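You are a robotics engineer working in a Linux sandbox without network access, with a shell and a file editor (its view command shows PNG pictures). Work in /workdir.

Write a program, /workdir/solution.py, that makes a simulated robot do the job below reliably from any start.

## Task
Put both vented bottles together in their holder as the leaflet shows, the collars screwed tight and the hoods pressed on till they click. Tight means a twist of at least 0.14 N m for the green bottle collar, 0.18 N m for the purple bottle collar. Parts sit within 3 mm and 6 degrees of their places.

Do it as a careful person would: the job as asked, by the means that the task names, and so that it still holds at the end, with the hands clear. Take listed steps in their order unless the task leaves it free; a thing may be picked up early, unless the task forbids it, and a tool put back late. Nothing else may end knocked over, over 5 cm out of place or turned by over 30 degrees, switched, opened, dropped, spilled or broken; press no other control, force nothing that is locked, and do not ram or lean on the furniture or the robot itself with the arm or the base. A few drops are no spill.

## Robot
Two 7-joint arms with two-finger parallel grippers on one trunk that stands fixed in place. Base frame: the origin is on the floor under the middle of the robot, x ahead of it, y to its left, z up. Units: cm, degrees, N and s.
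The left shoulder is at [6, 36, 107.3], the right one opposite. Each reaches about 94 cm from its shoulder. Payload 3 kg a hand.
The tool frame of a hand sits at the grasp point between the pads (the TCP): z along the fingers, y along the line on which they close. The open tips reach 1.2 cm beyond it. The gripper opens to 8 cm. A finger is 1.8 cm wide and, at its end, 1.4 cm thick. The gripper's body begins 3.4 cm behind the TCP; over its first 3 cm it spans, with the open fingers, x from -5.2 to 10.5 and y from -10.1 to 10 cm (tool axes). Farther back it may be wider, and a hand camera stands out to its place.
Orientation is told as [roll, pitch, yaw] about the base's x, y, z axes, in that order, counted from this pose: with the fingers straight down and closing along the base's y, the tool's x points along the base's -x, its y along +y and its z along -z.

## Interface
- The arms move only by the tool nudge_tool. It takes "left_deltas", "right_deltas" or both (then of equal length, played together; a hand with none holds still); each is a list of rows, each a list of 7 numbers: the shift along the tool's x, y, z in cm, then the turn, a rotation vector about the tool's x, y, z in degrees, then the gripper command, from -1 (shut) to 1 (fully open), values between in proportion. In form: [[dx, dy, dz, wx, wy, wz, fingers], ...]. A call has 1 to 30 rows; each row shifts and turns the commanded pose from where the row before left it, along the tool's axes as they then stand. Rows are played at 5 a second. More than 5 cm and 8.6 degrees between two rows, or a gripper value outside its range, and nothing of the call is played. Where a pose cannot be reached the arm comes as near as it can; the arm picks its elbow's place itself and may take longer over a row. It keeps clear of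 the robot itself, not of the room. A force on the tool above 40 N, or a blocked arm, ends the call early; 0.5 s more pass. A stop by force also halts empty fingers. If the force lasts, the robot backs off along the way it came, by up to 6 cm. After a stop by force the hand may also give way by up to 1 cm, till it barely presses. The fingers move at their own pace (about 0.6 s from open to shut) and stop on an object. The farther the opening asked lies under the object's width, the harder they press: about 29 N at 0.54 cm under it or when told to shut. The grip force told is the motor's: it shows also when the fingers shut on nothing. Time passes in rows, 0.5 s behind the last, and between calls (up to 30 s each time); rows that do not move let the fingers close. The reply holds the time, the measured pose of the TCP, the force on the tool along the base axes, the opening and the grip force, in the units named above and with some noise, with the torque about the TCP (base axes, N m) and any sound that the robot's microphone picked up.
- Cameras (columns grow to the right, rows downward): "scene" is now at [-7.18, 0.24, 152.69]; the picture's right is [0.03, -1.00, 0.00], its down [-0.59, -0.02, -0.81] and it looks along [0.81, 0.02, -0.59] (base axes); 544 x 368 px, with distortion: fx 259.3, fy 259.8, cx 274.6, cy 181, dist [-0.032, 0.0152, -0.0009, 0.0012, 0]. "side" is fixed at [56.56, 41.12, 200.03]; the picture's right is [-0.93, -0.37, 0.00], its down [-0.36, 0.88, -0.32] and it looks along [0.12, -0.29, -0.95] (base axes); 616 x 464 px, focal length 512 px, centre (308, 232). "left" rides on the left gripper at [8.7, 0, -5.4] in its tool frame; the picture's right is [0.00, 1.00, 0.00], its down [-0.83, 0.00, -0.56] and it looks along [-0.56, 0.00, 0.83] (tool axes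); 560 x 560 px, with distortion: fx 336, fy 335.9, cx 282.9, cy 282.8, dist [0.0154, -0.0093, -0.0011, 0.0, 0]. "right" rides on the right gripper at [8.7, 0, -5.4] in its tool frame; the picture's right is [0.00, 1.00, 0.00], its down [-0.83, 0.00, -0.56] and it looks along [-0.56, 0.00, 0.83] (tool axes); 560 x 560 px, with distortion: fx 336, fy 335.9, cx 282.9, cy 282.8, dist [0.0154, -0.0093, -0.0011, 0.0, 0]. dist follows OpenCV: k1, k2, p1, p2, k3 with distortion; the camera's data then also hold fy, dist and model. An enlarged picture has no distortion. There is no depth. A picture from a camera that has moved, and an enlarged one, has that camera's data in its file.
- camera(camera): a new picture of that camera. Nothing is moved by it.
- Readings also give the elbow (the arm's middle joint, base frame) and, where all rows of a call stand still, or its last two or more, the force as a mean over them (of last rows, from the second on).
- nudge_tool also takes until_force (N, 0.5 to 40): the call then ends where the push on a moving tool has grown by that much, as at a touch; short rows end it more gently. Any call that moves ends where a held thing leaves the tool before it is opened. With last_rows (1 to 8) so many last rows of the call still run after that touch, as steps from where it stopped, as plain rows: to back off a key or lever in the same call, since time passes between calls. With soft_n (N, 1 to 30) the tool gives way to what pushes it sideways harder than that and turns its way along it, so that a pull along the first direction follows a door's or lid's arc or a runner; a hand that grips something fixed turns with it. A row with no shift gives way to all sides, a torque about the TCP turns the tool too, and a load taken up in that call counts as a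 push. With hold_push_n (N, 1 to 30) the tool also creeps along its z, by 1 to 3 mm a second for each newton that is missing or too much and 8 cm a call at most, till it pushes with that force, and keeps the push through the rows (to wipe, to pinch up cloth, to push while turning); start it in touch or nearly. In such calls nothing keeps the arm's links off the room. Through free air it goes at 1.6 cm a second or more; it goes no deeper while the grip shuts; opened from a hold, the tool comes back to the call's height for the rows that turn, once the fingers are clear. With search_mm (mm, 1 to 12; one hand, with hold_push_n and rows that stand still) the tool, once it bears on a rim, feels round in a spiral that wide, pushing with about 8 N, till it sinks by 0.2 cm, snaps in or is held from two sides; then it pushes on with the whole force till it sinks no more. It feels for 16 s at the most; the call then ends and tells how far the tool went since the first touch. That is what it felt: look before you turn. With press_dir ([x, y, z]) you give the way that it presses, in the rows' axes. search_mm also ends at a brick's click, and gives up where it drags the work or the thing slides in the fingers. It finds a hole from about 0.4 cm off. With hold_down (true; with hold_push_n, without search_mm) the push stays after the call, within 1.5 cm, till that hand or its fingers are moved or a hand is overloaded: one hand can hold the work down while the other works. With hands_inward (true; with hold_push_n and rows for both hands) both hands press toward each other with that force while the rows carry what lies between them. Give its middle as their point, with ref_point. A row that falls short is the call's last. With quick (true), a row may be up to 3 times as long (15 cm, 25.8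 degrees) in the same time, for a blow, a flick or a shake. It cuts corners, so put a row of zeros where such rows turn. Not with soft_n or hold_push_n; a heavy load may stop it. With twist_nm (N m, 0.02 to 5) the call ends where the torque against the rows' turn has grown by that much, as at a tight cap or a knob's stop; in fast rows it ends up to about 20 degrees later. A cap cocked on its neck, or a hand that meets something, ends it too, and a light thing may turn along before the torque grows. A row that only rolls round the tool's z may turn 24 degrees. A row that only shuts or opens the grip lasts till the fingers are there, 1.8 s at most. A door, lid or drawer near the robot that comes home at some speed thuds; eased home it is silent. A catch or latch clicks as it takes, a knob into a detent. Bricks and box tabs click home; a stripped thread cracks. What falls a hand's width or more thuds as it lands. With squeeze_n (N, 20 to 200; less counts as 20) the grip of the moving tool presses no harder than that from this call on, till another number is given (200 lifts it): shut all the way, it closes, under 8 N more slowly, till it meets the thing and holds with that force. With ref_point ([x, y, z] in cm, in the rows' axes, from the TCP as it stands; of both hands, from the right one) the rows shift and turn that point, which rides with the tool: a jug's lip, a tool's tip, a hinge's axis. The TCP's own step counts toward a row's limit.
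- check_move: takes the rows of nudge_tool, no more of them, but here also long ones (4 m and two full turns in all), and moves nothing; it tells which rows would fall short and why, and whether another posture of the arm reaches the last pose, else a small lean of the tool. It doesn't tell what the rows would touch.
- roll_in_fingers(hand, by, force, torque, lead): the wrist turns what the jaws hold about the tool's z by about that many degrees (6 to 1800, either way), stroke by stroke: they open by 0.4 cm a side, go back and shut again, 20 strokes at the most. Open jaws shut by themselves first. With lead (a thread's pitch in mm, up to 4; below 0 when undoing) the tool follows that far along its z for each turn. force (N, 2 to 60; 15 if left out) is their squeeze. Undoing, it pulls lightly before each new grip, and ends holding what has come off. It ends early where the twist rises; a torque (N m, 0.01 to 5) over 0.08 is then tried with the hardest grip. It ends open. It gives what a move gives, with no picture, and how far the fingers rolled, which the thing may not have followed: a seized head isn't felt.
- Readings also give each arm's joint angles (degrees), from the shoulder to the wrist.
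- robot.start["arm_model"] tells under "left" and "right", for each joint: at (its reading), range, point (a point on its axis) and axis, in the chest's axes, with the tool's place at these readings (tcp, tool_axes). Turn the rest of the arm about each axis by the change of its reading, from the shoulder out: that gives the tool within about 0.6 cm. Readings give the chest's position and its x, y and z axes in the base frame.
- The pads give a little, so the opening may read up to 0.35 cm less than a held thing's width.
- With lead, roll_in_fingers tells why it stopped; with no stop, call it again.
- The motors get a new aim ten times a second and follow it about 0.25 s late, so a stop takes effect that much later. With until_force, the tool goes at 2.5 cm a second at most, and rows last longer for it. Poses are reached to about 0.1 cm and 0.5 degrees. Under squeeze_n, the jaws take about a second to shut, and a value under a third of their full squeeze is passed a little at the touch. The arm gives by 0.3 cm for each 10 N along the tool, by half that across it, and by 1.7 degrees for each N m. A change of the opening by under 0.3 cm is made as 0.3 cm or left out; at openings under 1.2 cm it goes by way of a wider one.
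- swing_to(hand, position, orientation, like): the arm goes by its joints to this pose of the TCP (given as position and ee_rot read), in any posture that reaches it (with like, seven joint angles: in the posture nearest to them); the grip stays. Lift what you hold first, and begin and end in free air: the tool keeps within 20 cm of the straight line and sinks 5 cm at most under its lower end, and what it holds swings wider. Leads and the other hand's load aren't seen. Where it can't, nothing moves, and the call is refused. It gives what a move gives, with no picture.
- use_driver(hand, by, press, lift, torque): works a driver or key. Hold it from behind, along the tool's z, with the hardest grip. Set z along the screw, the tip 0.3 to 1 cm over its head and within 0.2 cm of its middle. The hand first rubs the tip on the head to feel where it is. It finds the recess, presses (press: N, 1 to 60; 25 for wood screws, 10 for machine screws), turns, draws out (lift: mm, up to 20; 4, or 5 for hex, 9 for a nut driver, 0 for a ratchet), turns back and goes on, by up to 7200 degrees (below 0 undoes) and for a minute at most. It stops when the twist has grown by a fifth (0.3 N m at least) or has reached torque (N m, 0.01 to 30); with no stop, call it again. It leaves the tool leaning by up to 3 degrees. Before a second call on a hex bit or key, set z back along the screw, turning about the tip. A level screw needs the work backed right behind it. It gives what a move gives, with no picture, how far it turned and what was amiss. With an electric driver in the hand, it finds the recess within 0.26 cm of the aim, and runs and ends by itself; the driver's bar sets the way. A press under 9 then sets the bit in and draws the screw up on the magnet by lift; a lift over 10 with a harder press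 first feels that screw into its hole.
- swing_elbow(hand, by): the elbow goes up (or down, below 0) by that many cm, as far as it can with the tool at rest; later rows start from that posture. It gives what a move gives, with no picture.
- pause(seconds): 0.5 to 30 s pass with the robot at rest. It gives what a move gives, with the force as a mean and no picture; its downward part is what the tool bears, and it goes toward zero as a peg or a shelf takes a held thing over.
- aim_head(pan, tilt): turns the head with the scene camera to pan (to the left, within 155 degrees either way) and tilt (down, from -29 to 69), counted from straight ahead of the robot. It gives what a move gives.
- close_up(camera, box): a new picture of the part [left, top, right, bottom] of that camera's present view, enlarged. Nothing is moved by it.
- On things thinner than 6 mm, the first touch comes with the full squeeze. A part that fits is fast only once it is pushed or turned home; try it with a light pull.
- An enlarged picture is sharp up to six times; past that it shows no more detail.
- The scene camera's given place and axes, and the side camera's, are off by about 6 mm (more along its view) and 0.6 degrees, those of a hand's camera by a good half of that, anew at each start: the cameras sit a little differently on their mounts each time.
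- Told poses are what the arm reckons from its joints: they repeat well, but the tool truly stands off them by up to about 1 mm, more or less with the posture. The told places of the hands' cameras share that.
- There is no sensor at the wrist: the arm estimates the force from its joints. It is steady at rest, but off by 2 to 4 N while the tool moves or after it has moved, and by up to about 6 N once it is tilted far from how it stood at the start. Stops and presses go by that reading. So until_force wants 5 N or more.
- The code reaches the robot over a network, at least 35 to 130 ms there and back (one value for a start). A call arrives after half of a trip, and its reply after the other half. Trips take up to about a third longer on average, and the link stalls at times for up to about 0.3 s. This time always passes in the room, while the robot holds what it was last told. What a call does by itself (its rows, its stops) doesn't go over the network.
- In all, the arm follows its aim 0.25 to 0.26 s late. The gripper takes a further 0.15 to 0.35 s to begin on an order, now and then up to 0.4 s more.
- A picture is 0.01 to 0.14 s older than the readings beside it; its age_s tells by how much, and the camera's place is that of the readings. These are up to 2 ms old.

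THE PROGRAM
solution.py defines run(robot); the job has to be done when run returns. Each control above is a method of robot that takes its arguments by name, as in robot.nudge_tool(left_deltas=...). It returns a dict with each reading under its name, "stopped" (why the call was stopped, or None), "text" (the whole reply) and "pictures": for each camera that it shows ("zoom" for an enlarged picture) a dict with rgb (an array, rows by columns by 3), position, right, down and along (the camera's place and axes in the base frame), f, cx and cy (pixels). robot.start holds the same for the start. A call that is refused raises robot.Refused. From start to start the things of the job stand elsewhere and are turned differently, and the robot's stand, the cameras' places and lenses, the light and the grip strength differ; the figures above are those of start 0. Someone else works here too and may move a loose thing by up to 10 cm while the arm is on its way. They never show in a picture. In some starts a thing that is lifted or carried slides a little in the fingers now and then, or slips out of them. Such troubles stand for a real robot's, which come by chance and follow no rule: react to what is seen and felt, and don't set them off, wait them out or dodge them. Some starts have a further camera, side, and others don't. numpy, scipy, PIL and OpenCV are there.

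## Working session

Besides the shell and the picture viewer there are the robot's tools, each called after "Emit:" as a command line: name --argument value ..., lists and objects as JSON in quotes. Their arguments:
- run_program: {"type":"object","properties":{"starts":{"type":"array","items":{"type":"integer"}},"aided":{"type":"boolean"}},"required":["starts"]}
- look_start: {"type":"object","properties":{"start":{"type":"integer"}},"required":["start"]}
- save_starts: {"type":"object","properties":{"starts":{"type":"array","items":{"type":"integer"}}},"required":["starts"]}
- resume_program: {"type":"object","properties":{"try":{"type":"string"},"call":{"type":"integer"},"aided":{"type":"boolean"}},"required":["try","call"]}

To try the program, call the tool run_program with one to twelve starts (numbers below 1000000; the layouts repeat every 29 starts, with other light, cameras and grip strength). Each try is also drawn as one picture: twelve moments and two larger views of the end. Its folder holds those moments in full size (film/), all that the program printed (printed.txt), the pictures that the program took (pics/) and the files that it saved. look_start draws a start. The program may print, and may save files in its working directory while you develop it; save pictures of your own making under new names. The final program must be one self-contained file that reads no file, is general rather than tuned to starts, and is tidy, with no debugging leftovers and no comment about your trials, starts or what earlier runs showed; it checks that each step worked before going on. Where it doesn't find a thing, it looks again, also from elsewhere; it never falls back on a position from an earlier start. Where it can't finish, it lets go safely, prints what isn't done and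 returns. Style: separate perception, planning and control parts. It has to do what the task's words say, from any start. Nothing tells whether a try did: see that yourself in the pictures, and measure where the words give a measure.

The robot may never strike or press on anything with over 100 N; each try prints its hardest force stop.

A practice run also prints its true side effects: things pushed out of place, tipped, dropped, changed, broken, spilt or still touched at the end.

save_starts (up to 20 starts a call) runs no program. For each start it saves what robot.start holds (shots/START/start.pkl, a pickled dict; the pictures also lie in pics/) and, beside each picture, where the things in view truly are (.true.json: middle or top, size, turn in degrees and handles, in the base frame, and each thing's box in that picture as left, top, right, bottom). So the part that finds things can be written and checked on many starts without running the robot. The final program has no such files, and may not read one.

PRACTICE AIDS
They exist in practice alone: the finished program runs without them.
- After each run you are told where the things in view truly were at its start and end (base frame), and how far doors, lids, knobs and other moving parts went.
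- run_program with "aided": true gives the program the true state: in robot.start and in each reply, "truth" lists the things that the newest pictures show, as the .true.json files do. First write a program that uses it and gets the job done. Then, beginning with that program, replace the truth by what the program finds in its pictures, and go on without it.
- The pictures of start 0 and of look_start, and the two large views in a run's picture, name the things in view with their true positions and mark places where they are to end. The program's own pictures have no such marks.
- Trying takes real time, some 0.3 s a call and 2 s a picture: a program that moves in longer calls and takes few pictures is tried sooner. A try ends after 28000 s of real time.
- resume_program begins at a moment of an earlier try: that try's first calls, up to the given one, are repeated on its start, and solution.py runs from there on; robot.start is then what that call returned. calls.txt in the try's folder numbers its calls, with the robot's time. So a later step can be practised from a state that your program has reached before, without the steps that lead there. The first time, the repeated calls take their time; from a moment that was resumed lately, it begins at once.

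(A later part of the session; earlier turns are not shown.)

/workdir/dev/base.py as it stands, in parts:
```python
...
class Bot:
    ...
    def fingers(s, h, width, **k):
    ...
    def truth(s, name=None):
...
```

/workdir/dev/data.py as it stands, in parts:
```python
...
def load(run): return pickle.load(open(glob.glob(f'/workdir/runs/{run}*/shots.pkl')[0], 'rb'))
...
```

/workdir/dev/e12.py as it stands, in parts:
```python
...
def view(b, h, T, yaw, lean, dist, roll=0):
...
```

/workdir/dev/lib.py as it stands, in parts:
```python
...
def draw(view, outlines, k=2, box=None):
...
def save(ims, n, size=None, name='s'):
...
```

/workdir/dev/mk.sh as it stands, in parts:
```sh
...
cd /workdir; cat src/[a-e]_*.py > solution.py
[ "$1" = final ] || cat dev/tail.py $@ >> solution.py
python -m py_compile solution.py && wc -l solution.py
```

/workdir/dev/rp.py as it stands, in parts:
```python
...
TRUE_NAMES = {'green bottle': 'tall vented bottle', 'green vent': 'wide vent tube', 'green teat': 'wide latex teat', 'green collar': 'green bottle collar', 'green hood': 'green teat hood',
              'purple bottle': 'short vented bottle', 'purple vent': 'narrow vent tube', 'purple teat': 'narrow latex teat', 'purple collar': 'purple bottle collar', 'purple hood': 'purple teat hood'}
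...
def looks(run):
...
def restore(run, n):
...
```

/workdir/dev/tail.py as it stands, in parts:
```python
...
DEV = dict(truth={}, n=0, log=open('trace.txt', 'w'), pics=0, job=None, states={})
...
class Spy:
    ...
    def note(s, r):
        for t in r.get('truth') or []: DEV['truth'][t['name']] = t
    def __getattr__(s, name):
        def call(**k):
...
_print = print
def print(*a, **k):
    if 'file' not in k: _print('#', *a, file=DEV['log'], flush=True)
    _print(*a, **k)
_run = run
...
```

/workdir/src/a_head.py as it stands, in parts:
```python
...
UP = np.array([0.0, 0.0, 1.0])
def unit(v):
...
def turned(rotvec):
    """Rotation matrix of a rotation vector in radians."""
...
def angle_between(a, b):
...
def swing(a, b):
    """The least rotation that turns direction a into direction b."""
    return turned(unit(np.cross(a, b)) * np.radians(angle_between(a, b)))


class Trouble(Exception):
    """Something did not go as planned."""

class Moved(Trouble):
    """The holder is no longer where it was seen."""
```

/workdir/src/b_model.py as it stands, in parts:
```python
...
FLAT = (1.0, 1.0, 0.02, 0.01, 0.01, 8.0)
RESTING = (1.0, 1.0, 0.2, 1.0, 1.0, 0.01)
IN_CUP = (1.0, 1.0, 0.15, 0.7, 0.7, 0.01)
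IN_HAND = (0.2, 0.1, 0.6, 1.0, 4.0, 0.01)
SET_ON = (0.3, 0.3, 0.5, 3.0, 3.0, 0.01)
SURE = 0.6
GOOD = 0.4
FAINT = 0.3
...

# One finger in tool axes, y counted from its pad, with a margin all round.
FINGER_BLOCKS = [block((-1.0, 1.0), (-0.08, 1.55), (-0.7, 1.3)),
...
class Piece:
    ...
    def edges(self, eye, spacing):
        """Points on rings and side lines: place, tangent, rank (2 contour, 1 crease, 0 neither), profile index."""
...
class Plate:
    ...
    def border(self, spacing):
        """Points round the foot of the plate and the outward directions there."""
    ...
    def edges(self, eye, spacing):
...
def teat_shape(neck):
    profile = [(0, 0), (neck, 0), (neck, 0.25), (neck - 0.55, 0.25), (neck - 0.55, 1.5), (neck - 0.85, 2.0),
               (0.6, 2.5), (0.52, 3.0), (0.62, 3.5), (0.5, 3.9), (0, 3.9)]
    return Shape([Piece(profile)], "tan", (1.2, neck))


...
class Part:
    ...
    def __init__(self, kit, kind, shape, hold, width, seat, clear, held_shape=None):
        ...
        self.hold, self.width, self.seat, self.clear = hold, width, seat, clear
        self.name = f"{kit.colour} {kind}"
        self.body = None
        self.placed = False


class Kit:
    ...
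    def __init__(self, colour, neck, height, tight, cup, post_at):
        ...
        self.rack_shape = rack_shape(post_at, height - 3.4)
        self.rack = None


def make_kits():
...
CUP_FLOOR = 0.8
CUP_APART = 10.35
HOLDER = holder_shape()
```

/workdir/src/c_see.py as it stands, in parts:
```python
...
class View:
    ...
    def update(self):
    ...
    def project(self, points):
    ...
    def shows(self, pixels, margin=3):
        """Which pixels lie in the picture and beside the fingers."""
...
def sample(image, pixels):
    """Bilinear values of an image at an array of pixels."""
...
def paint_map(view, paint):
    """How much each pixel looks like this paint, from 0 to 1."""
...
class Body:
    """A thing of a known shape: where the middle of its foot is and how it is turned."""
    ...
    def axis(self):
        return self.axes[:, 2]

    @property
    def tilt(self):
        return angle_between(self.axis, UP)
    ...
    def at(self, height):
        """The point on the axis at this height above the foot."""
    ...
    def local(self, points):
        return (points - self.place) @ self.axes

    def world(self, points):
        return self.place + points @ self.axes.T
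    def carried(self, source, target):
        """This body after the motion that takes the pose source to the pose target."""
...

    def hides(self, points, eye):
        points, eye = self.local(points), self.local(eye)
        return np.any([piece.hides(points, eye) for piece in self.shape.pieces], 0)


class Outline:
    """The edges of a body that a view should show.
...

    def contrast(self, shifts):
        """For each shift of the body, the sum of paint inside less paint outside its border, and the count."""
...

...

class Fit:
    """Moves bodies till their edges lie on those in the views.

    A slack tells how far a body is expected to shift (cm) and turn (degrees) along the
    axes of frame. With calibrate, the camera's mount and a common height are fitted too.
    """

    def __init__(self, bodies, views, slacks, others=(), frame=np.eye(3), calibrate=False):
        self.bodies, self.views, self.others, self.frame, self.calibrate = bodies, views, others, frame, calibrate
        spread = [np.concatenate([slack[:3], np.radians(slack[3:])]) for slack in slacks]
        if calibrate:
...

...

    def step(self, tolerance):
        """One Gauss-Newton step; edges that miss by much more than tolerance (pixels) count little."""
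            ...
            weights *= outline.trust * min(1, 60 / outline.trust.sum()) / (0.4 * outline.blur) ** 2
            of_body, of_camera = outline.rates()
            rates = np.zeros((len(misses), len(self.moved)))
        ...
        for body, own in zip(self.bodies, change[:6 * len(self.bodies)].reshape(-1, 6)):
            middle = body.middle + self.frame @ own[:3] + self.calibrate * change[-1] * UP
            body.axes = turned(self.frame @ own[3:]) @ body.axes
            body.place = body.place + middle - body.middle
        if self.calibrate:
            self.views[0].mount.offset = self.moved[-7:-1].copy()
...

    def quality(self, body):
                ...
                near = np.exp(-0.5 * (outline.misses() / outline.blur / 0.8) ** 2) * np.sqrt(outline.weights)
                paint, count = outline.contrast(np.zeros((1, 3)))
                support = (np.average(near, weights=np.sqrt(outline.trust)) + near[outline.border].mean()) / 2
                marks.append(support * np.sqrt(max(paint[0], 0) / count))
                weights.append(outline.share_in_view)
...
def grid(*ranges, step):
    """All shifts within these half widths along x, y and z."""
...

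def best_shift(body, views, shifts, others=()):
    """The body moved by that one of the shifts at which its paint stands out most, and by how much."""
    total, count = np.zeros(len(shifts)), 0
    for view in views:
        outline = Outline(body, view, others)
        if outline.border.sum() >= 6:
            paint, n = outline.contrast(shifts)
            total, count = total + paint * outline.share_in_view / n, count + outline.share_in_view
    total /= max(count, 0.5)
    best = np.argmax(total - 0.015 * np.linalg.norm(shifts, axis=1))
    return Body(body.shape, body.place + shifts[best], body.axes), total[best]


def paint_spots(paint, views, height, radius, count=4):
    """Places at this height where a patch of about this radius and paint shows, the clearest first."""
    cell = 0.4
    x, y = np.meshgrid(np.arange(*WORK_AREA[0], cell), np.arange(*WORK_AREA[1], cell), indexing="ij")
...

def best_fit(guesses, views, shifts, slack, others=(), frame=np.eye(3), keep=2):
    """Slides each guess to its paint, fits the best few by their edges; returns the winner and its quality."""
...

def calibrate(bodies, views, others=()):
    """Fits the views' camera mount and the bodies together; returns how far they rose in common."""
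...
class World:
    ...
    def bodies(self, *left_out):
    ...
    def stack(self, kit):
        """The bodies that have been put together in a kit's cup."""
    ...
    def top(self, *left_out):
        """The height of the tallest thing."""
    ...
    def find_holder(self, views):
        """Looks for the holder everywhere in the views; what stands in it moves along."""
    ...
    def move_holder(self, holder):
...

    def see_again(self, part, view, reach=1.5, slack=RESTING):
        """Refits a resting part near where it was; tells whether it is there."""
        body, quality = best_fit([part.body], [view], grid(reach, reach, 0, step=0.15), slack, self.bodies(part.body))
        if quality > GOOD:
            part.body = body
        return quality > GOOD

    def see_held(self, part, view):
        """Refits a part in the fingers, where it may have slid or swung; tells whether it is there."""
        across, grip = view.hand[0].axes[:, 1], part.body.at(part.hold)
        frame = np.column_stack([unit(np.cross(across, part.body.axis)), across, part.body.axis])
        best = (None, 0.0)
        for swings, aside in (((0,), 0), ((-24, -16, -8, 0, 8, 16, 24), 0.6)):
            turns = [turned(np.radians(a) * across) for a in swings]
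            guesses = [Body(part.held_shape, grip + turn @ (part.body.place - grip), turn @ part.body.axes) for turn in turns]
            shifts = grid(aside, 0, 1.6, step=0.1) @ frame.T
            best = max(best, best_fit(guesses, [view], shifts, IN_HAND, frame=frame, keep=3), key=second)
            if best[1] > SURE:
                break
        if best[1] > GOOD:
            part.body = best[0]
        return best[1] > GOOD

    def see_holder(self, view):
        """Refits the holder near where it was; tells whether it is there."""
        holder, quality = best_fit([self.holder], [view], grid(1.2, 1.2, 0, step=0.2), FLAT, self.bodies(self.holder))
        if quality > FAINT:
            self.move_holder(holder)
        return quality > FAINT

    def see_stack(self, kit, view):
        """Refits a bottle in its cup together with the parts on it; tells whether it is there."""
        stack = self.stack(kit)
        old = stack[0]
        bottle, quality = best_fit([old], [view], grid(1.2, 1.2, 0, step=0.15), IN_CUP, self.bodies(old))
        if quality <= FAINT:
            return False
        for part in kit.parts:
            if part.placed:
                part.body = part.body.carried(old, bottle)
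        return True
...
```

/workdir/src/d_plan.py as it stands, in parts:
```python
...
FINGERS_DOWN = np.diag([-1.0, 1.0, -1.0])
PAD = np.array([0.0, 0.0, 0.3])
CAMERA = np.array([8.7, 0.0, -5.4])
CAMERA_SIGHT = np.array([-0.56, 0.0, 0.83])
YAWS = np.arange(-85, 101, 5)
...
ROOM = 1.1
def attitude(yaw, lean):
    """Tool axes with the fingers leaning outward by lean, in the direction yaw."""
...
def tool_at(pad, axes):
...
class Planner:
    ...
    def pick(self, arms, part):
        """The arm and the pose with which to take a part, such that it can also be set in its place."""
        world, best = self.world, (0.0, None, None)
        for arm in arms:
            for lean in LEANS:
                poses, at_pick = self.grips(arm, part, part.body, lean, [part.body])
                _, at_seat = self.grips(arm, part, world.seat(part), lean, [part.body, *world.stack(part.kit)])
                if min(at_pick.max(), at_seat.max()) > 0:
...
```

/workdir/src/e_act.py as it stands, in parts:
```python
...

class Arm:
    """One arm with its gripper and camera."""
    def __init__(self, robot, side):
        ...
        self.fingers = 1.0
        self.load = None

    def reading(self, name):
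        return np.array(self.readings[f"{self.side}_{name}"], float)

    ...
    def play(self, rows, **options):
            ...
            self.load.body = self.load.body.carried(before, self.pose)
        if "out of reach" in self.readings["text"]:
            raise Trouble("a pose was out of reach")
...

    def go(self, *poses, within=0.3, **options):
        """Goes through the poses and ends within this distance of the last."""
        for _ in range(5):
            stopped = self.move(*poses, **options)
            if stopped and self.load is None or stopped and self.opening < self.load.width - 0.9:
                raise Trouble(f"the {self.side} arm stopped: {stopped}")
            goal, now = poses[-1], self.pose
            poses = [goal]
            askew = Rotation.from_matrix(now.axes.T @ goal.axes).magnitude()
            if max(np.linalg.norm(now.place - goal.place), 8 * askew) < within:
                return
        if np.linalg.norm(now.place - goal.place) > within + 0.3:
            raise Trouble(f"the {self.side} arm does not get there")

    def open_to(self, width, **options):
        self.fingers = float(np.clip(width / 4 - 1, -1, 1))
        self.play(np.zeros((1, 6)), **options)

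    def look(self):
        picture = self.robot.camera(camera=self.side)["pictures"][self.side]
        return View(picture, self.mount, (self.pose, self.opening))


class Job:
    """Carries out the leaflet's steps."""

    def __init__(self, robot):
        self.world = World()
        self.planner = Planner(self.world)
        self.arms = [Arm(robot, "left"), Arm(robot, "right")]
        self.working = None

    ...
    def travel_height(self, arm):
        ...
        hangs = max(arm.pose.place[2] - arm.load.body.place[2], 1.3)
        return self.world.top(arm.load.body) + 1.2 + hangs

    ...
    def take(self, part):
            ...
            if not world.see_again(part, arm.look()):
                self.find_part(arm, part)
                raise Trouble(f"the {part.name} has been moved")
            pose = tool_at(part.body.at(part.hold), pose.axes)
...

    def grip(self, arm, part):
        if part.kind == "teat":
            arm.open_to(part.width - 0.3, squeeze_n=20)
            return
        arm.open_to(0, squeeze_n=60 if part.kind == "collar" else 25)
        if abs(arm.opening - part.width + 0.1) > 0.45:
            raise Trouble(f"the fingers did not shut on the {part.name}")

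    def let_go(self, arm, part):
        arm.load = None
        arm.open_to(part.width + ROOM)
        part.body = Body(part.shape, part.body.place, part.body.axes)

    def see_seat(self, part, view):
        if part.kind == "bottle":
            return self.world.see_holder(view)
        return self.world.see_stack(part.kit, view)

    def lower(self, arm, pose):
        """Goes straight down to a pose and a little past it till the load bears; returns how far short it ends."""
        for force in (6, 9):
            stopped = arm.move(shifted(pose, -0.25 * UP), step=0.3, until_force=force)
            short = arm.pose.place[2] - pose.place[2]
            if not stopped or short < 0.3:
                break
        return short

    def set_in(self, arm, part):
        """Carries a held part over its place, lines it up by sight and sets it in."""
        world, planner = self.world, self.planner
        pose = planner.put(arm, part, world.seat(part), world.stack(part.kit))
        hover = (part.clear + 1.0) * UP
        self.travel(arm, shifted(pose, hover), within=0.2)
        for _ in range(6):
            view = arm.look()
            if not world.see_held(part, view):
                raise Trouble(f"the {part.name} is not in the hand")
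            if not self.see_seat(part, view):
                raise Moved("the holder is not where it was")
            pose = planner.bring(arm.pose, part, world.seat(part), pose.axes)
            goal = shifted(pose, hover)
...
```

```bash
cd /workdir; python - <<'E'
import re
def sub(f, a, b, n=1):
    s = open(f).read(); assert s.count(a) >= 1, (f, a); open(f, 'w').write(s.replace(a, b) if n == 0 else s.replace(a, b, n))
A, B, C = 'src/a_head.py', 'src/b_model.py', 'src/c_see.py'
sub(A, "    return turned(unit(np.cross(a, b)) * np.radians(angle_between(a, b)))", "    return turned(unit(np.cross(a, b + [1e-7, 2e-7, 0])) * np.radians(angle_between(a, b)))")
sub(B, "(0.5, 3.9), (0, 3.9)]", "(0.5, 3.9), (0, 4.1)]")
sub(B, "IN_HAND = (0.2, 0.1, 0.6, 1.0, 4.0, 0.01)", "IN_HAND = (0.05, 0.1, 0.6, 1.0, 3.0, 0.01)")
sub(C, "        return (points - self.place) @ self.axes\n\n    def world", "        return (points - self.place) @ np.linalg.inv(self.axes).T\n\n    def world")
sub(C, '''    def hides(self, points, eye):
        points, eye = self.local''', '''    def swung(self, turn, pivot):
        return Body(self.shape, pivot + turn @ (self.place - pivot), turn @ self.axes)

    def reshaped(self, shape, across=UP, share=1.0):
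        """A round body of this shape in the same place, squashed along across to this share of its width."""
        squash = np.eye(3) - (1 - share) * np.outer(across, across)
        return Body(shape, self.place, squash @ swing(UP, self.axis))

    def hides(self, points, eye):
        points, eye = self.local''')
sub(C, '''        return self.axes[:, 2]

    @property
    def tilt''', '''        return unit(self.axes[:, 2])

    @property
    def tilt''')
s = open(C).read()
i, j = s.index('    def contrast(self, shifts):'), s.index('class Fit:')
s = s[:i] + '''    def across(self, image, chosen, shifts):
        """For each shift of the body, the image just inside and just outside a sample of the chosen edges."""
        chosen = np.flatnonzero(chosen)
        chosen = chosen[::1 + len(chosen) // 70]
        pixels = self.view.project(self.body.world(self.points[chosen]) + shifts[:, None])
        aside = self.normals[chosen] * max(1.5, 0.13 * self.scale)
        return sample(image, pixels - aside), sample(image, pixels + aside), self.view.shows(pixels)

    def contrast(self, shifts):
        """For each shift of the body, the paint inside less the paint outside its border."""
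        inner, outer, shown = self.across(paint_map(self.view, self.body.shape.paint), self.border, shifts)
        return np.mean((inner - outer) * shown, 1)

    def sharpness(self, shifts):
        """For each shift of the body, the share of its edges that lie on a step in colour."""
        inner, outer, shown = self.across(self.view.tone, self.trust > 0.1, shifts)
        steps = np.linalg.norm(inner - outer, axis=-1) / ((inner + outer).mean(-1) / 2 + 40)
        return np.mean(np.minimum(steps / 0.3, 1) * shown, 1)

    def rates(self, pivot):
        """Change of each miss with a shift and a turn of the body, and of the camera in its own axes."""
        world = self.body.world(self.points)
        pixels = self.view.project(world)
        pull = np.stack([np.sum((self.view.project(world + 1e-3 * e) - pixels) * self.normals, -1)
                         for e in np.eye(3)], -1) * 1e3
        of_body = np.hstack([pull, np.cross(world - pivot, pull)])
        of_camera = -np.hstack([pull @ self.view.axes, np.cross(world - self.view.place, pull) @ self.view.axes])
        return of_body, of_camera


''' + s[j:]
open(C, 'w').write(s)
sub(C, '''    axes of frame. With calibrate, the camera's mount and a common height are fitted too.
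    """

    def __init__(self, bodies, views, slacks, others=(), frame=np.eye(3), calibrate=False):
        self.bodies, self.views, self.others, self.frame, self.calibrate = bodies, views, others, frame, calibrate
''', '''    base's axes and about its middle or, if it is held, along and about those of the pose grip.
    With calibrate, the camera's mount and a common height are fitted too.
    """

    def __init__(self, bodies, views, slacks, others=(), grip=None, calibrate=False):
        self.bodies, self.views, self.others, self.grip, self.calibrate = bodies, views, others, grip, calibrate
        self.frame = np.eye(3) if grip is None else grip.axes
''')
sub(C, '''    def step(self, tolerance):''', '''    def pivot(self, body):
        return body.middle if self.grip is None else self.grip.place

    def step(self, tolerance):''')
sub(C, "outline.rates()", "outline.rates(self.pivot(outline.body))")
sub(C, '''            middle = body.middle + self.frame @ own[:3] + self.calibrate * change[-1] * UP
            body.axes = turned(self.frame @ own[3:]) @ body.axes
            body.place = body.place + middle - body.middle
''', '''            swung = body.swung(turned(self.frame @ own[3:]), self.pivot(body))
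            body.place, body.axes = swung.place + self.frame @ own[:3] + self.calibrate * change[-1] * UP, swung.axes
''')
sub(C, '''                paint, count = outline.contrast(np.zeros((1, 3)))
''', '''                paint = outline.contrast(np.zeros((1, 3)))[0]
''')
sub(C, "np.sqrt(max(paint[0], 0) / count)", "np.sqrt(max(paint, 0))")
s = open(C).read()
i, j = s.index('def best_shift('), s.index('def paint_spots')
s = s[:i] + '''def best_shift(body, views, shifts, others=()):
    """The body moved by that one of the shifts at which its paint and edges stand out most, and by how much."""
    outlines = [outline for outline in (Outline(body, view, others) for view in views) if outline.border.sum() >= 6]
    if not outlines:
        return body, 0.0
    shares = np.array([outline.share_in_view for outline in outlines])
    shares /= max(shares.sum(), 0.5)
    paint = shares @ [outline.contrast(shifts) for outline in outlines]
    chosen = np.argsort(-paint)[:150]
    shifts, paint = shifts[chosen], np.maximum(paint[chosen], 0)
    score = np.sqrt(paint) * (shares @ [outline.sharpness(shifts) for outline in outlines])
    best = np.argmax(score - 0.015 * np.linalg.norm(shifts, axis=1))
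    return Body(body.shape, body.place + shifts[best], body.axes), score[best]


''' + s[j:]
i, j = s.index('def best_fit('), s.index('def calibrate')
s = s[:i] + '''def fitted(guess, views, slack, others=(), grip=None):
    """A copy of a guess fitted by its edges, and its quality."""
    body = copy.copy(guess)
    return body, Fit([body], views, [slack], others, grip).run().quality(body)


def best_fit(guesses, views, shifts, slack, others=(), grip=None, keep=2):
    """Slides each guess to its paint, fits the best few by their edges; returns the winner and its quality."""
    slid = sorted((best_shift(guess, views, shifts, others) for guess in guesses), key=second, reverse=True)
    fits = [fitted(body, views, slack, others, grip) for body, score in slid[:keep] if score > 0.12]
    return max(fits, key=second, default=(None, 0.0))


def refit(body, view, shifts, slack, others=(), grip=None, rivals=()):
    """Fits a body where it is expected and, unless that is sure, among the shifts and rivals too."""
    best = fitted(body, [view], slack, others, grip)
    if best[1] < SURE:
        found = best_fit([body, *rivals], [view], shifts, slack, others, grip, keep=4)
        if found[1] > best[1] + 0.02:
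            return found
    return best


''' + s[j:]
i = s.index('    def see_again(')
s = s[:i] + '''    def see_again(self, part, view, reach=1.5, slack=RESTING):
        """Refits a resting part near where it was; tells whether it is there."""
        body, quality = refit(part.body, view, grid(reach, reach, 0, step=0.15), slack, self.bodies(part.body))
        if quality > GOOD:
            part.body = body
        return quality > GOOD

    def see_held(self, part, view):
        """Refits a part in the fingers, where it may have slid or swung; tells whether it is there."""
        tool, opening = view.hand
        across, axis = tool.axes[:, 1], part.body.axis
        grip = Body(None, tool.world(PAD), np.column_stack([unit(np.cross(across, axis)), across, axis]))
        expected = part.body.reshaped(part.held_shape, across, opening / part.width if part.soft else 1.0)
        rivals = [expected.swung(turned(np.radians(a) * across), grip.place) for a in (-32, -24, -16, -8, 8, 16, 24, 32)]
        shifts = grid(0.3, 0, 2.0, step=0.1) @ grip.axes.T
        body, quality = refit(expected, view, shifts, IN_HAND, grip=grip, rivals=rivals)
        if quality > GOOD:
            part.body = body.reshaped(part.held_shape)
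        return quality > GOOD

    def see_holder(self, view):
        """Refits the holder near where it was; tells whether it is there."""
        holder, quality = refit(self.holder, view, grid(1.2, 1.2, 0, step=0.2), FLAT, self.bodies(self.holder))
        if quality > FAINT:
            self.move_holder(holder)
        return quality > FAINT

    def see_stack(self, kit, view):
        """Refits a bottle in its cup together with the parts on it; tells whether it is there."""
        old = kit.bottle.body
        bottle, quality = refit(old, view, grid(1.2, 1.2, 0, step=0.15), IN_CUP, self.bodies(old))
        if quality <= FAINT:
            return False
        for part in kit.parts:
            if part.placed:
                part.body = part.body.carried(old, bottle)
        return True

    def see_seated(self, part, view):
        """Refits a part that was set in its place; returns how far aside, too high and tilted it is."""
        if part.kind == "bottle":
            self.see_holder(view)
        else:
            self.see_stack(part.kit, view)
        seat, others = self.seat(part), self.bodies(part.body)
        body, quality = refit(seat, view, grid(0.3, 0.3, 1.0, step=0.1), SET_ON, others, rivals=[part.body])
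        if quality <= FAINT:
            return np.inf, np.inf, np.inf
        part.body = body
        off = (body.middle - seat.middle) @ seat.axes
        return np.hypot(*off[:2]), off[2], angle_between(body.axis, seat.axis)

'''
open(C, 'w').write(s)
sub(B, '''        self.name = f"{kit.colour} {kind}"
''', '''        self.name = f"{kit.colour} {kind}"
        self.soft = kind == "teat"
''')
sub(B, '''# One finger in tool axes''', '''PAD = np.array([0.0, 0.0, 0.3])

# One finger in tool axes''')
sub('src/d_plan.py', "PAD = np.array([0.0, 0.0, 0.3])\n", "")
E
cat > dev/t10.py <<'E'
exec(open('/workdir/dev/rp.py').read().split("if __name__")[0])
import time
rng = np.random.default_rng(0)
for run in sys.argv[1:]:
    last = None
    for n in sorted(looks(run)):
        w, v, P = restore(run, n); p = v.load
        if p is None or p.name == last: 
            last = p and p.name; continue
        last = p.name; b0 = p.body; t = v.truth[TRUE_NAMES[p.name]]
        e = lambda: (p.body.at(p.shape.height/2)-t['centre']) @ v.hand[0].axes
        out = ['%s %d %s prior %s' % (run, n, p.name, e())]
        ok = w.see_held(p, v); ref = p.body; out.append('fit %s %s tilt %.1f/%g |' % (ok, e(), p.body.tilt, t['tilt']))
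        for k in range(6):
            a, d = rng.uniform(-20, 20)*(k > 2), rng.uniform(0, 1.2)
            p.body = shifted(b0.swung(turned(np.radians(a)*v.hand[0].axes[:,1]), v.hand[0].world(PAD)), d*UP)
            ok = w.see_held(p, v); out.append('%s%.2f/%.0f' % ('' if ok else 'X', np.linalg.norm(p.body.place-ref.place), angle_between(p.body.axis, ref.axis)))
        print(*out)
E
python dev/t10.py 019_start0 019_start3 018_start2
```

```text
019_start0 31 purple bottle prior [-0.06 -0.01  0.11] fit True [-0.25 -0.02  0.29] tilt 1.3/0 | 0.25/2 0.00/0 0.28/3 0.12/1 0.05/1 0.02/0
019_start0 51 green bottle prior [-0.14 -0.06 -0.08] fit True [-0.2   0.01  0.05] tilt 0.8/0 | 0.00/0 0.07/0 0.19/0 0.02/0 0.20/1 0.02/0
019_start0 75 purple vent prior [-0.05  0.06  0.07] fit True [-0.1   0.04  0.13] tilt 1.0/0 | 0.02/0 0.00/0 0.00/0 0.02/0 0.43/5 0.09/0
019_start0 95 green vent prior [-0.02  0.06 -0.02] fit True [-0.12  0.05  0.05] tilt 0.7/0 | 0.06/0 0.11/0 0.05/0 0.06/0 0.05/0 0.29/1
019_start0 113 purple teat prior [-0.17  0.05 -0.3 ] fit True [ 0.05 -0.    0.  ] tilt 0.7/0 | 0.07/0 0.03/0 0.00/0 0.05/2 0.08/0 0.03/0
019_start0 135 green teat prior [-0.02 -0.05 -0.04] fit True [ 0.01  0.03 -0.06] tilt 0.8/0 | 0.01/0 0.07/0 0.04/0 0.45/6 0.01/0 0.02/0
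019_start0 153 purple collar prior [-0.06  0.05  0.1 ] fit True [-0.07 -0.04  0.09] tilt 0.9/1 | 0.02/0 0.04/0 0.04/0 0.00/0 0.02/0 0.08/0
019_start0 172 purple collar prior [-0.01  0.02  0.13] fit True [0.   0.01 0.18] tilt 2.0/1 | 0.16/0 0.16/0 0.16/0 X1.36/14 0.43/0 0.41/0
019_start3 31 purple bottle prior [ 0.01 -0.07  0.03] fit True [-0.21 -0.01  0.19] tilt 1.3/0 | 0.31/3 0.29/3 0.11/1 0.27/1 0.03/0 0.32/3
019_start3 55 green bottle prior [ 0.07  0.04 -0.11] fit True [-0.19  0.1   0.21] tilt 0.2/0 | 0.00/0 0.02/0 0.05/0 0.42/1 0.04/0 0.22/1
019_start3 78 purple vent prior [ 0.01  0.03 -0.03] fit True [-0.07  0.04  0.02] tilt 1.0/1 | 0.08/0 0.04/0 0.08/0 0.06/0 0.04/0 0.07/0
019_start3 100 green vent prior [ 0.04  0.07 -0.15] fit True [-0.06  0.09 -0.1 ] tilt 0.8/1 | 0.02/0 0.08/0 0.26/0 0.01/0 0.02/0 0.09/0
019_start3 122 purple teat prior [-0.09 -0.11 -0.39] fit True [ 0.07  0.01 -0.13] tilt 1.6/1 | 0.10/3 0.16/1 0.02/1 0.78/17 X1.31/18 X1.23/10
018_start2 33 purple bottle prior [-0.37 -0.06 -0.67] fit True [-0.33 -0.01  0.35] tilt 1.3/0 | 0.23/2 0.22/2 0.07/0 0.22/2 0.26/2 0.24/2
018_start2 57 green bottle prior [-0.04 -0.15 -0.31] fit True [-0.16 -0.12  0.03] tilt 0.9/0 | 0.03/0 0.03/0 0.06/0 0.38/1 0.01/0 0.50/3
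018_start2 77 purple vent prior [-0.1  -0.07  0.09] fit True [-0.09 -0.06  0.07] tilt 0.7/0 | 0.20/1 0.18/2 0.21/1 0.10/1 0.23/3 0.07/1
```

```bash
cd /workdir; grep -h "squeeze_n" runs/019_start*/trace.txt runs/018*/trace.txt | sed 's/\[.*\] Tz//' | cut -c1-70; python - <<'E'
exec(open('/workdir/dev/rp.py').read().split("if __name__")[0])
ims=[]
for run,n in (('019_start0',31),('019_start3',55),('019_start3',31)):
    w,v,P=restore(run,n); p=v.load
    t = v.truth[TRUE_NAMES[p.name]]
    b=Body(p.held_shape,p.body.place,p.body.axes)
    ims.append(draw(v,[Outline(b,v)],3,(140,170,430,460)))
save(ims,3,600)
E
```

```text
28 r 1 {'squeeze_n': 25}  0.27 w 3.23 21.9 
48 l 1 {'squeeze_n': 25}  0.15 w 4.16 22.1 
72 r 1 {'squeeze_n': 25}  0.27 w 1.14 24.1 
92 l 1 {'squeeze_n': 25}  0.32 w 2.11 22.5 
110 r 1 {'squeeze_n': 20}  0.4 w 1.62 15.8 STOP stopped in row 1 (righ
132 l 1 {'squeeze_n': 20}  0.13 w 2.98 2.7 STOP stopped in row 1 (left
150 r 1 {'squeeze_n': 60}  0.43 w 4.3 29.2 
169 r 1 {'squeeze_n': 60}  0.05 w 4.31 29.1 
28 r 1 {'squeeze_n': 25}  -0.09 w 3.21 22.1 
52 l 1 {'squeeze_n': 25}  -0.08 w 4.19 22.1 
75 r 1 {'squeeze_n': 25}  -0.32 w 1.14 19.7 
97 l 1 {'squeeze_n': 25}  -0.06 w 2.11 22.5 
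118 r 1 {'squeeze_n': 20}  0.01 w 2.0 5.0 
30 r 1 {'squeeze_n': 25}  0.02 w 3.22 20.5 
54 l 1 {'squeeze_n': 25}  0.02 w 4.17 20.6 
74 r 1 {'squeeze_n': 25}  -0.14 w 1.15 22.3 
```

View /workdir/dev/out/s.png

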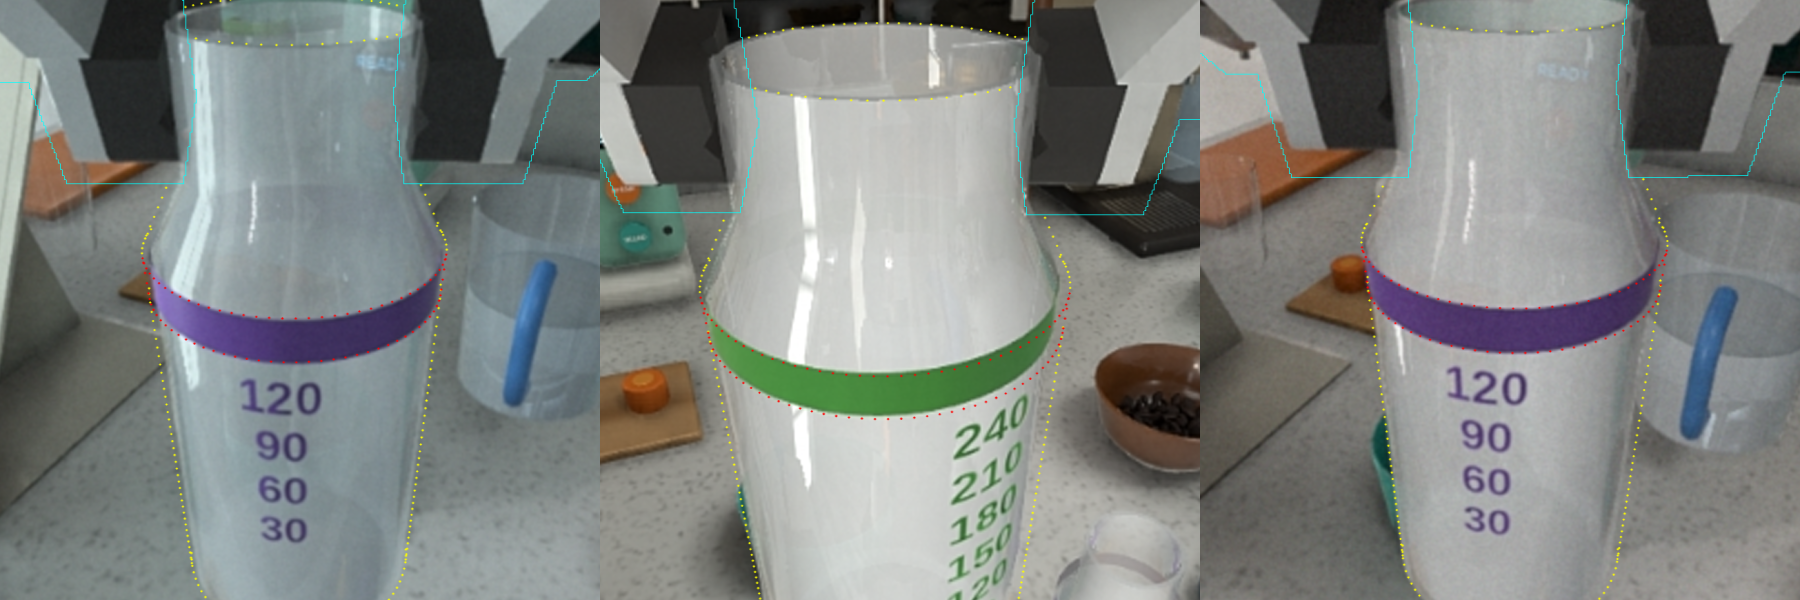

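```bash
cd /workdir; cat > dev/t11.py <<'E'
exec(open('/workdir/dev/rp.py').read().split("if __name__")[0])
for run in sys.argv[2:]:
    last = None
    for n in sorted(looks(run)):
        w, v, P = restore(run, n); p = v.load
        if p is None or p.name == last: 
            last = p and p.name; continue
        last = p.name; b0 = p.body; t = v.truth[TRUE_NAMES[p.name]]
        if p.kind not in sys.argv[1]: continue
        tool, opening = v.hand; across, axis = tool.axes[:, 1], b0.axis
        grip = Body(None, tool.world(PAD), np.column_stack([unit(np.cross(across, axis)), across, axis]))
        out = ['%s %d %s %.3f prior %s' % (run[:3], n, p.name[:8], opening/p.width, ((b0.at(p.shape.height/2)-t['centre'])@grip.axes)[::2])]
        for sh in (1, 0.98, 0.965, 0.95, 0.93):
            b, q = refit(b0.reshaped(p.held_shape, across, sh), v, grid(0.3, 0, 2.0, step=0.1) @ grip.axes.T, IN_HAND, grip=grip)
            out.append('%s %.1f q%.2f|' % (((b.at(p.shape.height/2)-t['centre'])@grip.axes)[::2], b.tilt, q))
        print(*out)
E
python dev/t11.py bottle,vent 019_start0 019_start3 018_start2
```

```text
019 31 purple b 0.950 prior [ 0.1  -0.08] [ 0.33 -0.18] 1.3 q0.72| [ 0.17 -0.13] 0.7 q0.76| [ 0.07 -0.08] 0.5 q0.78| [ 0.01 -0.09] 0.5 q0.74| [-0.14 -0.08] 1.8 q0.66|
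019 51 green bo 0.943 prior [0.11 0.12] [0.21 0.03] 0.8 q0.60| [0.15 0.03] 0.2 q0.76| [0.07 0.06] 0.1 q0.77| [0.   0.08] 0.9 q0.70| [0.02 0.07] 1.3 q0.55|
019 75 purple v 0.877 prior [ 0.07 -0.05] [ 0.14 -0.09] 1.0 q0.78| [ 0.04 -0.08] 0.4 q0.77| [-0.02 -0.08] 0.4 q0.75| [-0.08 -0.07] 0.6 q0.73| [-0.14 -0.07] 1.1 q0.63|
019 95 green ve 0.909 prior [0.01 0.03] [ 0.12 -0.  ] 0.7 q0.83| [ 0.11 -0.  ] 0.7 q0.88| [0.01 0.  ] 0.2 q0.87| [-0.05  0.01] 0.2 q0.86| [-0.17  0.03] 0.8 q0.80|
019 31 purple b 0.944 prior [ 0.   -0.03] [ 0.26 -0.1 ] 1.3 q0.73| [ 0.08 -0.06] 0.3 q0.81| [-0.   -0.03] 0.3 q0.80| [-0.06 -0.03] 0.8 q0.74| [-0.17 -0.01] 1.6 q0.66|
019 55 green bo 0.952 prior [-0.11  0.08] [ 0.25 -0.13] 0.2 q0.72| [0.03 0.04] 0.3 q0.78| [-0.04  0.07] 0.3 q0.82| [-0.22  0.11] 1.1 q0.78| [-0.14  0.12] 1.2 q0.56|
019 78 purple v 0.877 prior [-0.02  0.03] [ 0.07 -0.  ] 1.0 q0.80| [0.05 0.  ] 1.0 q0.82| [-0.04  0.01] 0.5 q0.80| [-0.09  0.01] 0.4 q0.77| [-0.15  0.02] 0.7 q0.72|
019 100 green ve 0.917 prior [-0.09  0.13] [0.02 0.12] 0.8 q0.83| [0.02 0.11] 0.8 q0.89| [-0.09  0.13] 0.4 q0.88| [-0.16  0.14] 0.4 q0.84| [-0.24  0.15] 0.5 q0.78|
018 33 purple b 0.947 prior [0.11 0.76] [ 0.43 -0.13] 0.1 q0.73| [ 0.22 -0.01] 0.2 q0.78| [ 0.18 -0.  ] 0.6 q0.75| [0.04 0.08] 0.8 q0.69| [-0.14  0.15] 1.5 q0.59|
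018 57 green bo 0.948 prior [-0.07  0.31] [0.16 0.03] 0.9 q0.70| [-0.01  0.07] 0.1 q0.81| [-0.07  0.11] 0.1 q0.78| [-0.2   0.16] 0.3 q0.73| [-0.3   0.16] 1.1 q0.62|
018 77 purple v 0.908 prior [ 0.13 -0.05] [ 0.11 -0.04] 0.7 q0.76| [ 0.05 -0.03] 1.0 q0.72| [ 0.02 -0.03] 1.1 q0.68| [ 0.02 -0.03] 1.2 q0.62| [ 0.   -0.03] 1.3 q0.55|
```

```bash
cd /workdir; grep -rhi -m3 "heard" runs/01[0-6]*/printed.txt | cut -c1-250 | head -8; python - <<'E'
import pickle
s = pickle.load(open('/workdir/shots/0/start.pkl','rb')) if __import__('os').path.exists('/workdir/shots/0/start.pkl') else None
import glob
s = pickle.load(open(glob.glob('/workdir/shots/*/start.pkl')[0],'rb'))
print(s.keys()); print(s['arm_model']['left']); print(s['arm_model']['right']['range'])
E
```

```text
   > heard: snap
   > heard: snap
dict_keys(['stopped', 'text', 'time_s', 'left_position', 'left_ee_rot', 'left_wrist_force', 'left_ft_torque', 'left_grip_width', 'left_gripper_force', 'left_joint angles', 'left_elbow', 'right_position', 'right_ee_rot', 'right_wrist_force', 'right_ft_torque', 'right_grip_width', 'right_gripper_force', 'right_joint angles', 'right_elbow', 'chest position', 'chest axes', 'head pan, tilt', 'pictures', 'arm_model'])
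{'at': [6.35, -25.42, 7.0, 115.8, 3.03, 89.49, 12.52], 'range': [[-164.0, 164.0], [-99.0, 99.0], [-164.0, 164.0], [6.0, 174.0], [-164.0, 164.0], [-33.0, 179.0], [-209.0, 119.0]], 'point': [[6.0, 36.0, 0.0], [6.0, 36.0, 0.0], [-7.48, 37.5, 28.54], [-0.24, 35.68, 32.06], [37.21, 26.83, 39.93], [37.21, 26.83, 39.93], [45.78, 24.9, 29.22]], 'axis': [[0.0, 0.0, -1.0], [0.1107, 0.9939, 0.0], [0.4266, -0.0475, -0.9032], [0.2192, 0.9743, 0.0523], [-0.9757, 0.219, 0.0096], [0.219, 0.9757, -0.0005], [0.0008, 0.0004, 1.0]], 'slides': [False, False, False, False, False, False, False], 'tcp': [45.78, 24.9, 19.22], 'tool_axes': [[-1.0, 0.0024, 0.0008], [0.0024, 1.0, -0.0004], [-0.0008, -0.0004, -1.0]]}
[[-164.0, 164.0], [-99.0, 99.0], [-164.0, 164.0], [6.0, 174.0], [-164.0, 164.0], [-33.0, 179.0], [-209.0, 119.0]]
```

```bash
cd /workdir; python - <<'E'
def sub(f, a, b, n=1):
    s = open(f).read(); assert s.count(a) >= 1, (f, a); open(f, 'w').write(s.replace(a, b) if n == 0 else s.replace(a, b, n))
A, B, C, D, E = 'src/a_head.py', 'src/b_model.py', 'src/c_see.py', 'src/d_plan.py', 'src/e_act.py'
sub(B, '''        self.soft = kind == "teat"
''', '')
sub(B, '''CUP_APART = 10.35
''', '''CUP_APART = 10.35
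SCREWED_DOWN = 0.5
SQUASH = {"bottle": 0.97, "vent": 0.975, "collar": 1.0, "hood": 0.98}
''')
sub(C, "opening / part.width if part.soft else 1.0", "SQUASH.get(part.kind, opening / part.width)")
sub(B, '''        self.rack = None
''', '''        self.rack = None
        self.screwed = False
''')
sub(D, '''                poses, at_pick = self.grips(arm, part, part.body, lean, [part.body])
''', '''                poses, at_pick = self.grips(arm, part, part.body, lean, [part.body, *under])
''')
sub(D, '''        world, best = self.world, (0.0, None, None)
''', '''        world, best = self.world, (0.0, None, None)
        under = world.stack(part.kit) if np.linalg.norm(part.body.place - world.seat(part).place) < 3 else []
''')
s = open(E).read()
i, j = s.index('    def go(self'), s.index('    def open_to(')
s = s[:i] + '''    def go(self, *poses, within=0.3, **options):
        """Goes through the poses and ends within this distance of the last."""
        goal = poses[-1]
        for _ in range(5):
            stopped = self.move(*poses, **options)
            self.check_load()
            if stopped and "held thing" not in stopped:
                raise Trouble(f"the {self.side} hand met something")
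            now = self.pose
            askew = Rotation.from_matrix(now.axes.T @ goal.axes).magnitude()
            if max(np.linalg.norm(now.place - goal.place), 8 * askew) < within:
                return
            poses = [raised_to(goal, now.place[2]), goal] if stopped else [goal]
        if np.linalg.norm(now.place - goal.place) > within + 0.3:
            raise Trouble(f"the {self.side} hand does not get there")

    def rest(self):
        self.play(np.zeros((2, 6)))

    def holds(self, part):
        return self.reading("gripper_force") > 1.5 and abs(self.opening - part.width + 0.2) < 0.55

    def check_load(self):
        part = self.load
        if part is not None and not self.holds(part):
            self.rest()
            if not self.holds(part):
                self.load = None
                raise Lost(f"the {part.name} slipped out of the fingers")

''' + s[j:]
i = s.index('    def grip(self, arm, part):')
s = s[:i] + '''    def grip(self, arm, part):
        if part.kind == "teat":
            arm.open_to(part.width - 0.55, squeeze_n=200)
        else:
            arm.open_to(0, squeeze_n=60 if part.kind == "collar" else 25)
        if not arm.holds(part):
            raise Trouble(f"the fingers did not shut on the {part.name}")

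    def let_go(self, arm, part):
        arm.load = None
        arm.open_to(part.width + ROOM)
        part.body = part.body.reshaped(part.shape)

    def see_seat(self, part, view):
        if part.kind == "bottle":
            return self.world.see_holder(view)
        return self.world.see_stack(part.kit, view)

    def lower(self, arm, pose):
        """Goes straight down to a pose and a little past it till the load bears; returns how far short it ends."""
        for force in (6, 9):
            stopped = arm.move(shifted(pose, -0.25 * UP), step=0.3, until_force=force)
            short = arm.pose.place[2] - pose.place[2]
            if not stopped or short < 0.3:
                break
        return short

    def set_in(self, arm, part):
        """Carries a held part over its place, lines it up by sight and sets it in."""
        world, planner = self.world, self.planner
        hover = (part.clear + 1.0) * UP
        pose = None
        for _ in range(7):
            if pose is None:
                pose = planner.put(arm, part, world.seat(part), world.stack(part.kit))
                self.travel(arm, shifted(pose, hover), within=0.2)
            view = arm.look()
            if not world.see_held(part, view):
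                raise Trouble(f"the {part.name} does not show in the hand")
            if not self.see_seat(part, view):
                self.find_holder(arm)
                pose = None
                continue
            pose = planner.bring(arm.pose, part, world.seat(part), pose.axes)
            goal = shifted(pose, hover)
            if np.linalg.norm(arm.pose.place - goal.place) > 0.5:
                arm.go(raised_to(goal, arm.pose.place[2]), goal, within=0.1, step=2.0)
                continue
            near = shifted(pose, min(part.clear + 0.4, 3.3 if part.kind == "bottle" else 1.7) * UP)
            arm.go(raised_to(near, arm.pose.place[2]), within=0.1)
            short = np.inf if arm.move(near, step=1.0, until_force=8) else self.lower(arm, pose)
            print("   short %.2f" % short, arm.reading("wrist_force"))
            if short < 0.4:
                return
            arm.go(goal, within=0.1, step=1.5)
        raise Trouble(f"the {part.name} does not go in")

    def place(self, part):
        """Takes a part, sets it in its place and sees that it sits there."""
        arm = self.take(part)
        self.set_in(arm, part)
        if part.kind == "hood":
            self.press_home(arm, part)
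        self.let_go(arm, part)
        arm.go(shifted(arm.pose, 3.0 * UP), within=0.2, step=2.0)
        aside, high, tilt = self.world.see_seated(part, arm.look())
        print("   seated", part.name, "aside %.2f high %.2f tilt %.1f" % (aside, high, tilt))
        part.placed = aside < 0.4 and abs(high) < 0.3 and tilt < 6
        if not part.placed:
            raise Trouble(f"the {part.name} does not sit in its place")

    # Screwing and pressing

    def stroke(self, arm, collar, angle, rate, push=None, **options):
        """Turns a gripped collar clockwise about its axis at this many degrees a row."""
        pose = arm.pose
        down = -UP @ pose.axes
        count = max(int(np.ceil(angle / rate)), 1)
        if push:
            options.update(hold_push_n=push, press_dir=down.tolist())
        rows = [[0, 0, 0, *(down * angle / count)]] * count
        return arm.play(rows, ref_point=pose.local(collar.body.at(collar.hold)).tolist(), **options)

    def regrip(self, arm, collar, axes):
        """Opens, winds back round the collar to these axes, lines up by sight and shuts; returns its height."""
        arm.open_to(collar.width + ROOM)
        arm.go(tool_at(collar.body.at(collar.hold), axes), within=0.25, step=2.0, until_force=12)
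        aside, high, tilt = self.world.see_seated(collar, arm.look())
        print("   collar aside %.2f high %.2f tilt %.1f" % (aside, high, tilt))
        if not np.isfinite(aside):
            raise Trouble(f"the {collar.name} is not where it was")
        arm.go(tool_at(collar.body.at(collar.hold), axes), within=0.1)
        self.grip(arm, collar)
        return high

    def ease(self, arm, height):
        """Takes the push off what the hand grips."""
        arm.move(Body(None, [*arm.pose.place[:2], height], arm.pose.axes), step=0.3)

    def screw(self, collar):
        """Runs a collar down its thread, stroke by stroke, and tightens it."""
        kit = collar.kit
        arm, lean, yaw, angle = self.planner.sweep(self.arms, collar)
        print("sweep", arm.side, lean, yaw, angle)
        axes = attitude(yaw, lean)
        arm.fingers = (collar.width + ROOM) / 4 - 1
        self.travel(arm, tool_at(collar.body.at(collar.hold), axes))
        for _ in range(int(np.ceil(THREAD / angle))):
            self.regrip(arm, collar, axes)
            self.stroke(arm, collar, angle, 7, push=8)
        for push in (28, 30, 32, 34):
            self.regrip(arm, collar, axes)
            self.stroke(arm, collar, 0, 1, push=push)
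            for _ in range(3):
                if arm.reading("wrist_force")[2] < push - 4:
                    self.stroke(arm, collar, 0, 1, push=push)
            before = arm.reading("ft_torque")
            stopped = self.stroke(arm, collar, min(angle, 60), 2, twist_nm=kit.tight + 0.08)
            print("   tighten", push, before, arm.reading("ft_torque"), arm.reading("wrist_force"), stopped)
            if stopped and "torque" in stopped or stopped and "twist" in stopped:
                kit.screwed = True
                break
        arm.open_to(collar.width + ROOM)
        arm.go(shifted(arm.pose, 3.0 * UP), within=0.2, step=2.0)
        aside, high, tilt = self.world.see_seated(collar, arm.look())
        print("   collar aside %.2f high %.2f tilt %.1f" % (aside, high, tilt))
        kit.screwed = True

    def press_home(self, arm, hood):
        """Presses a held hood down till it clicks."""
        start = arm.pose
        for _ in range(8):
            arm.move(shifted(arm.pose, -0.25 * UP), step=0.1)
            print("   press", arm.pose.place[2] - start.place[2], arm.reading("wrist_force"), arm.heard, arm.opening)
            if arm.heard or arm.reading("wrist_force")[2] > 30:
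                break
        self.ease(arm, start.place[2])

    # The whole job

    def next_step(self):
        """The first of the leaflet's steps that is not done, and its part."""
        for parts in zip(*(kit.parts for kit in self.world.kits)):
            for part in parts:
                if not part.placed:
                    return self.place, part
                if part.kind == "collar" and not part.kit.screwed:
                    return self.screw, part
        return None

    def recover(self, part):
        arm = self.working
        if arm.load is not None:
            raise Trouble("still holding")
        arm.open_to(8)
        self.travel(arm, arm.pose)
        if not part.placed:
            self.find_part(arm, part)

    def run(self):
        self.survey()
        troubles = 0
        while (step := self.next_step()) and troubles < 6:
            action, part = step
            try:
                action(part)
            except Trouble as trouble:
                print("Trouble:", trouble)
                troubles += 1
                self.recover(part)
        self.park(self.working)


def run(robot):
    try:
        Job(robot).run()
    except Trouble as trouble:
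        print("Not done:", trouble)
'''
open(E, 'w').write(s)
sub(E, '''        self.load = None

    def reading''', '''        self.load = None
        self.heard = False

    def reading''')
sub(E, '''        if "out of reach" in''', '''        self.heard = "heard: snap" in self.readings["text"]
        if "out of reach" in''')
sub(E, '''        return self.world.top(arm.load.body) + 1.2 + hangs''', '''        return self.world.top(arm.load.body) + 2.0 + hangs''')
sub(E, '''                self.find_part(arm, part)
                raise Trouble(f"the {part.name} has been moved")''', '''                raise Trouble(f"the {part.name} has been moved")''')
sub(E, '''class Arm:''', '''THREAD = 700


class Arm:''')
sub(A, '''class Moved(Trouble):
    """The holder is no longer where it was seen."""''', '''class Lost(Trouble):
    """A part has left the fingers."""''')
# harness: note changes in the truth of things that the robot is not handling
T = 'dev/tail.py'
sub(T, '''        for t in r.get('truth') or []: DEV['truth'][t['name']] = t
''', '''        job = DEV['job']; held = [TRUE_NAMES[a.load.name] for a in job.arms if a.load] if job else []
        for t in r.get('truth') or []:
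            old = DEV['truth'].get(t['name']); DEV['truth'][t['name']] = t
            if old and t['name'] not in held + DEV.get('held', []) and (np.linalg.norm(np.subtract(old['centre'], t['centre'])) > 0.9 or abs(old['tilt']-t['tilt']) > 8):
                print('   TRUTH %d %s %s -> %s tilt %g yaw %g->%g' % (DEV['n'], t['name'], old['centre'], t['centre'], t['tilt'], old['yaw'], t['yaw']))
        if r.get('truth'): DEV['held'] = held
''')
sub(T, '''    if 'file' not in k: _print('#', *a, file=DEV['log'], flush=True)
    _print(*a, **k)''', '''    if 'file' not in k: _print('#', *a, file=DEV['log'], flush=True)
    if 'file' in k or not str(a[0]).startswith('  ') or 'TRUTH' in str(a[0]): _print(*a, **k)''')
E
dev/mk.sh
```

```text
1509 solution.py
```

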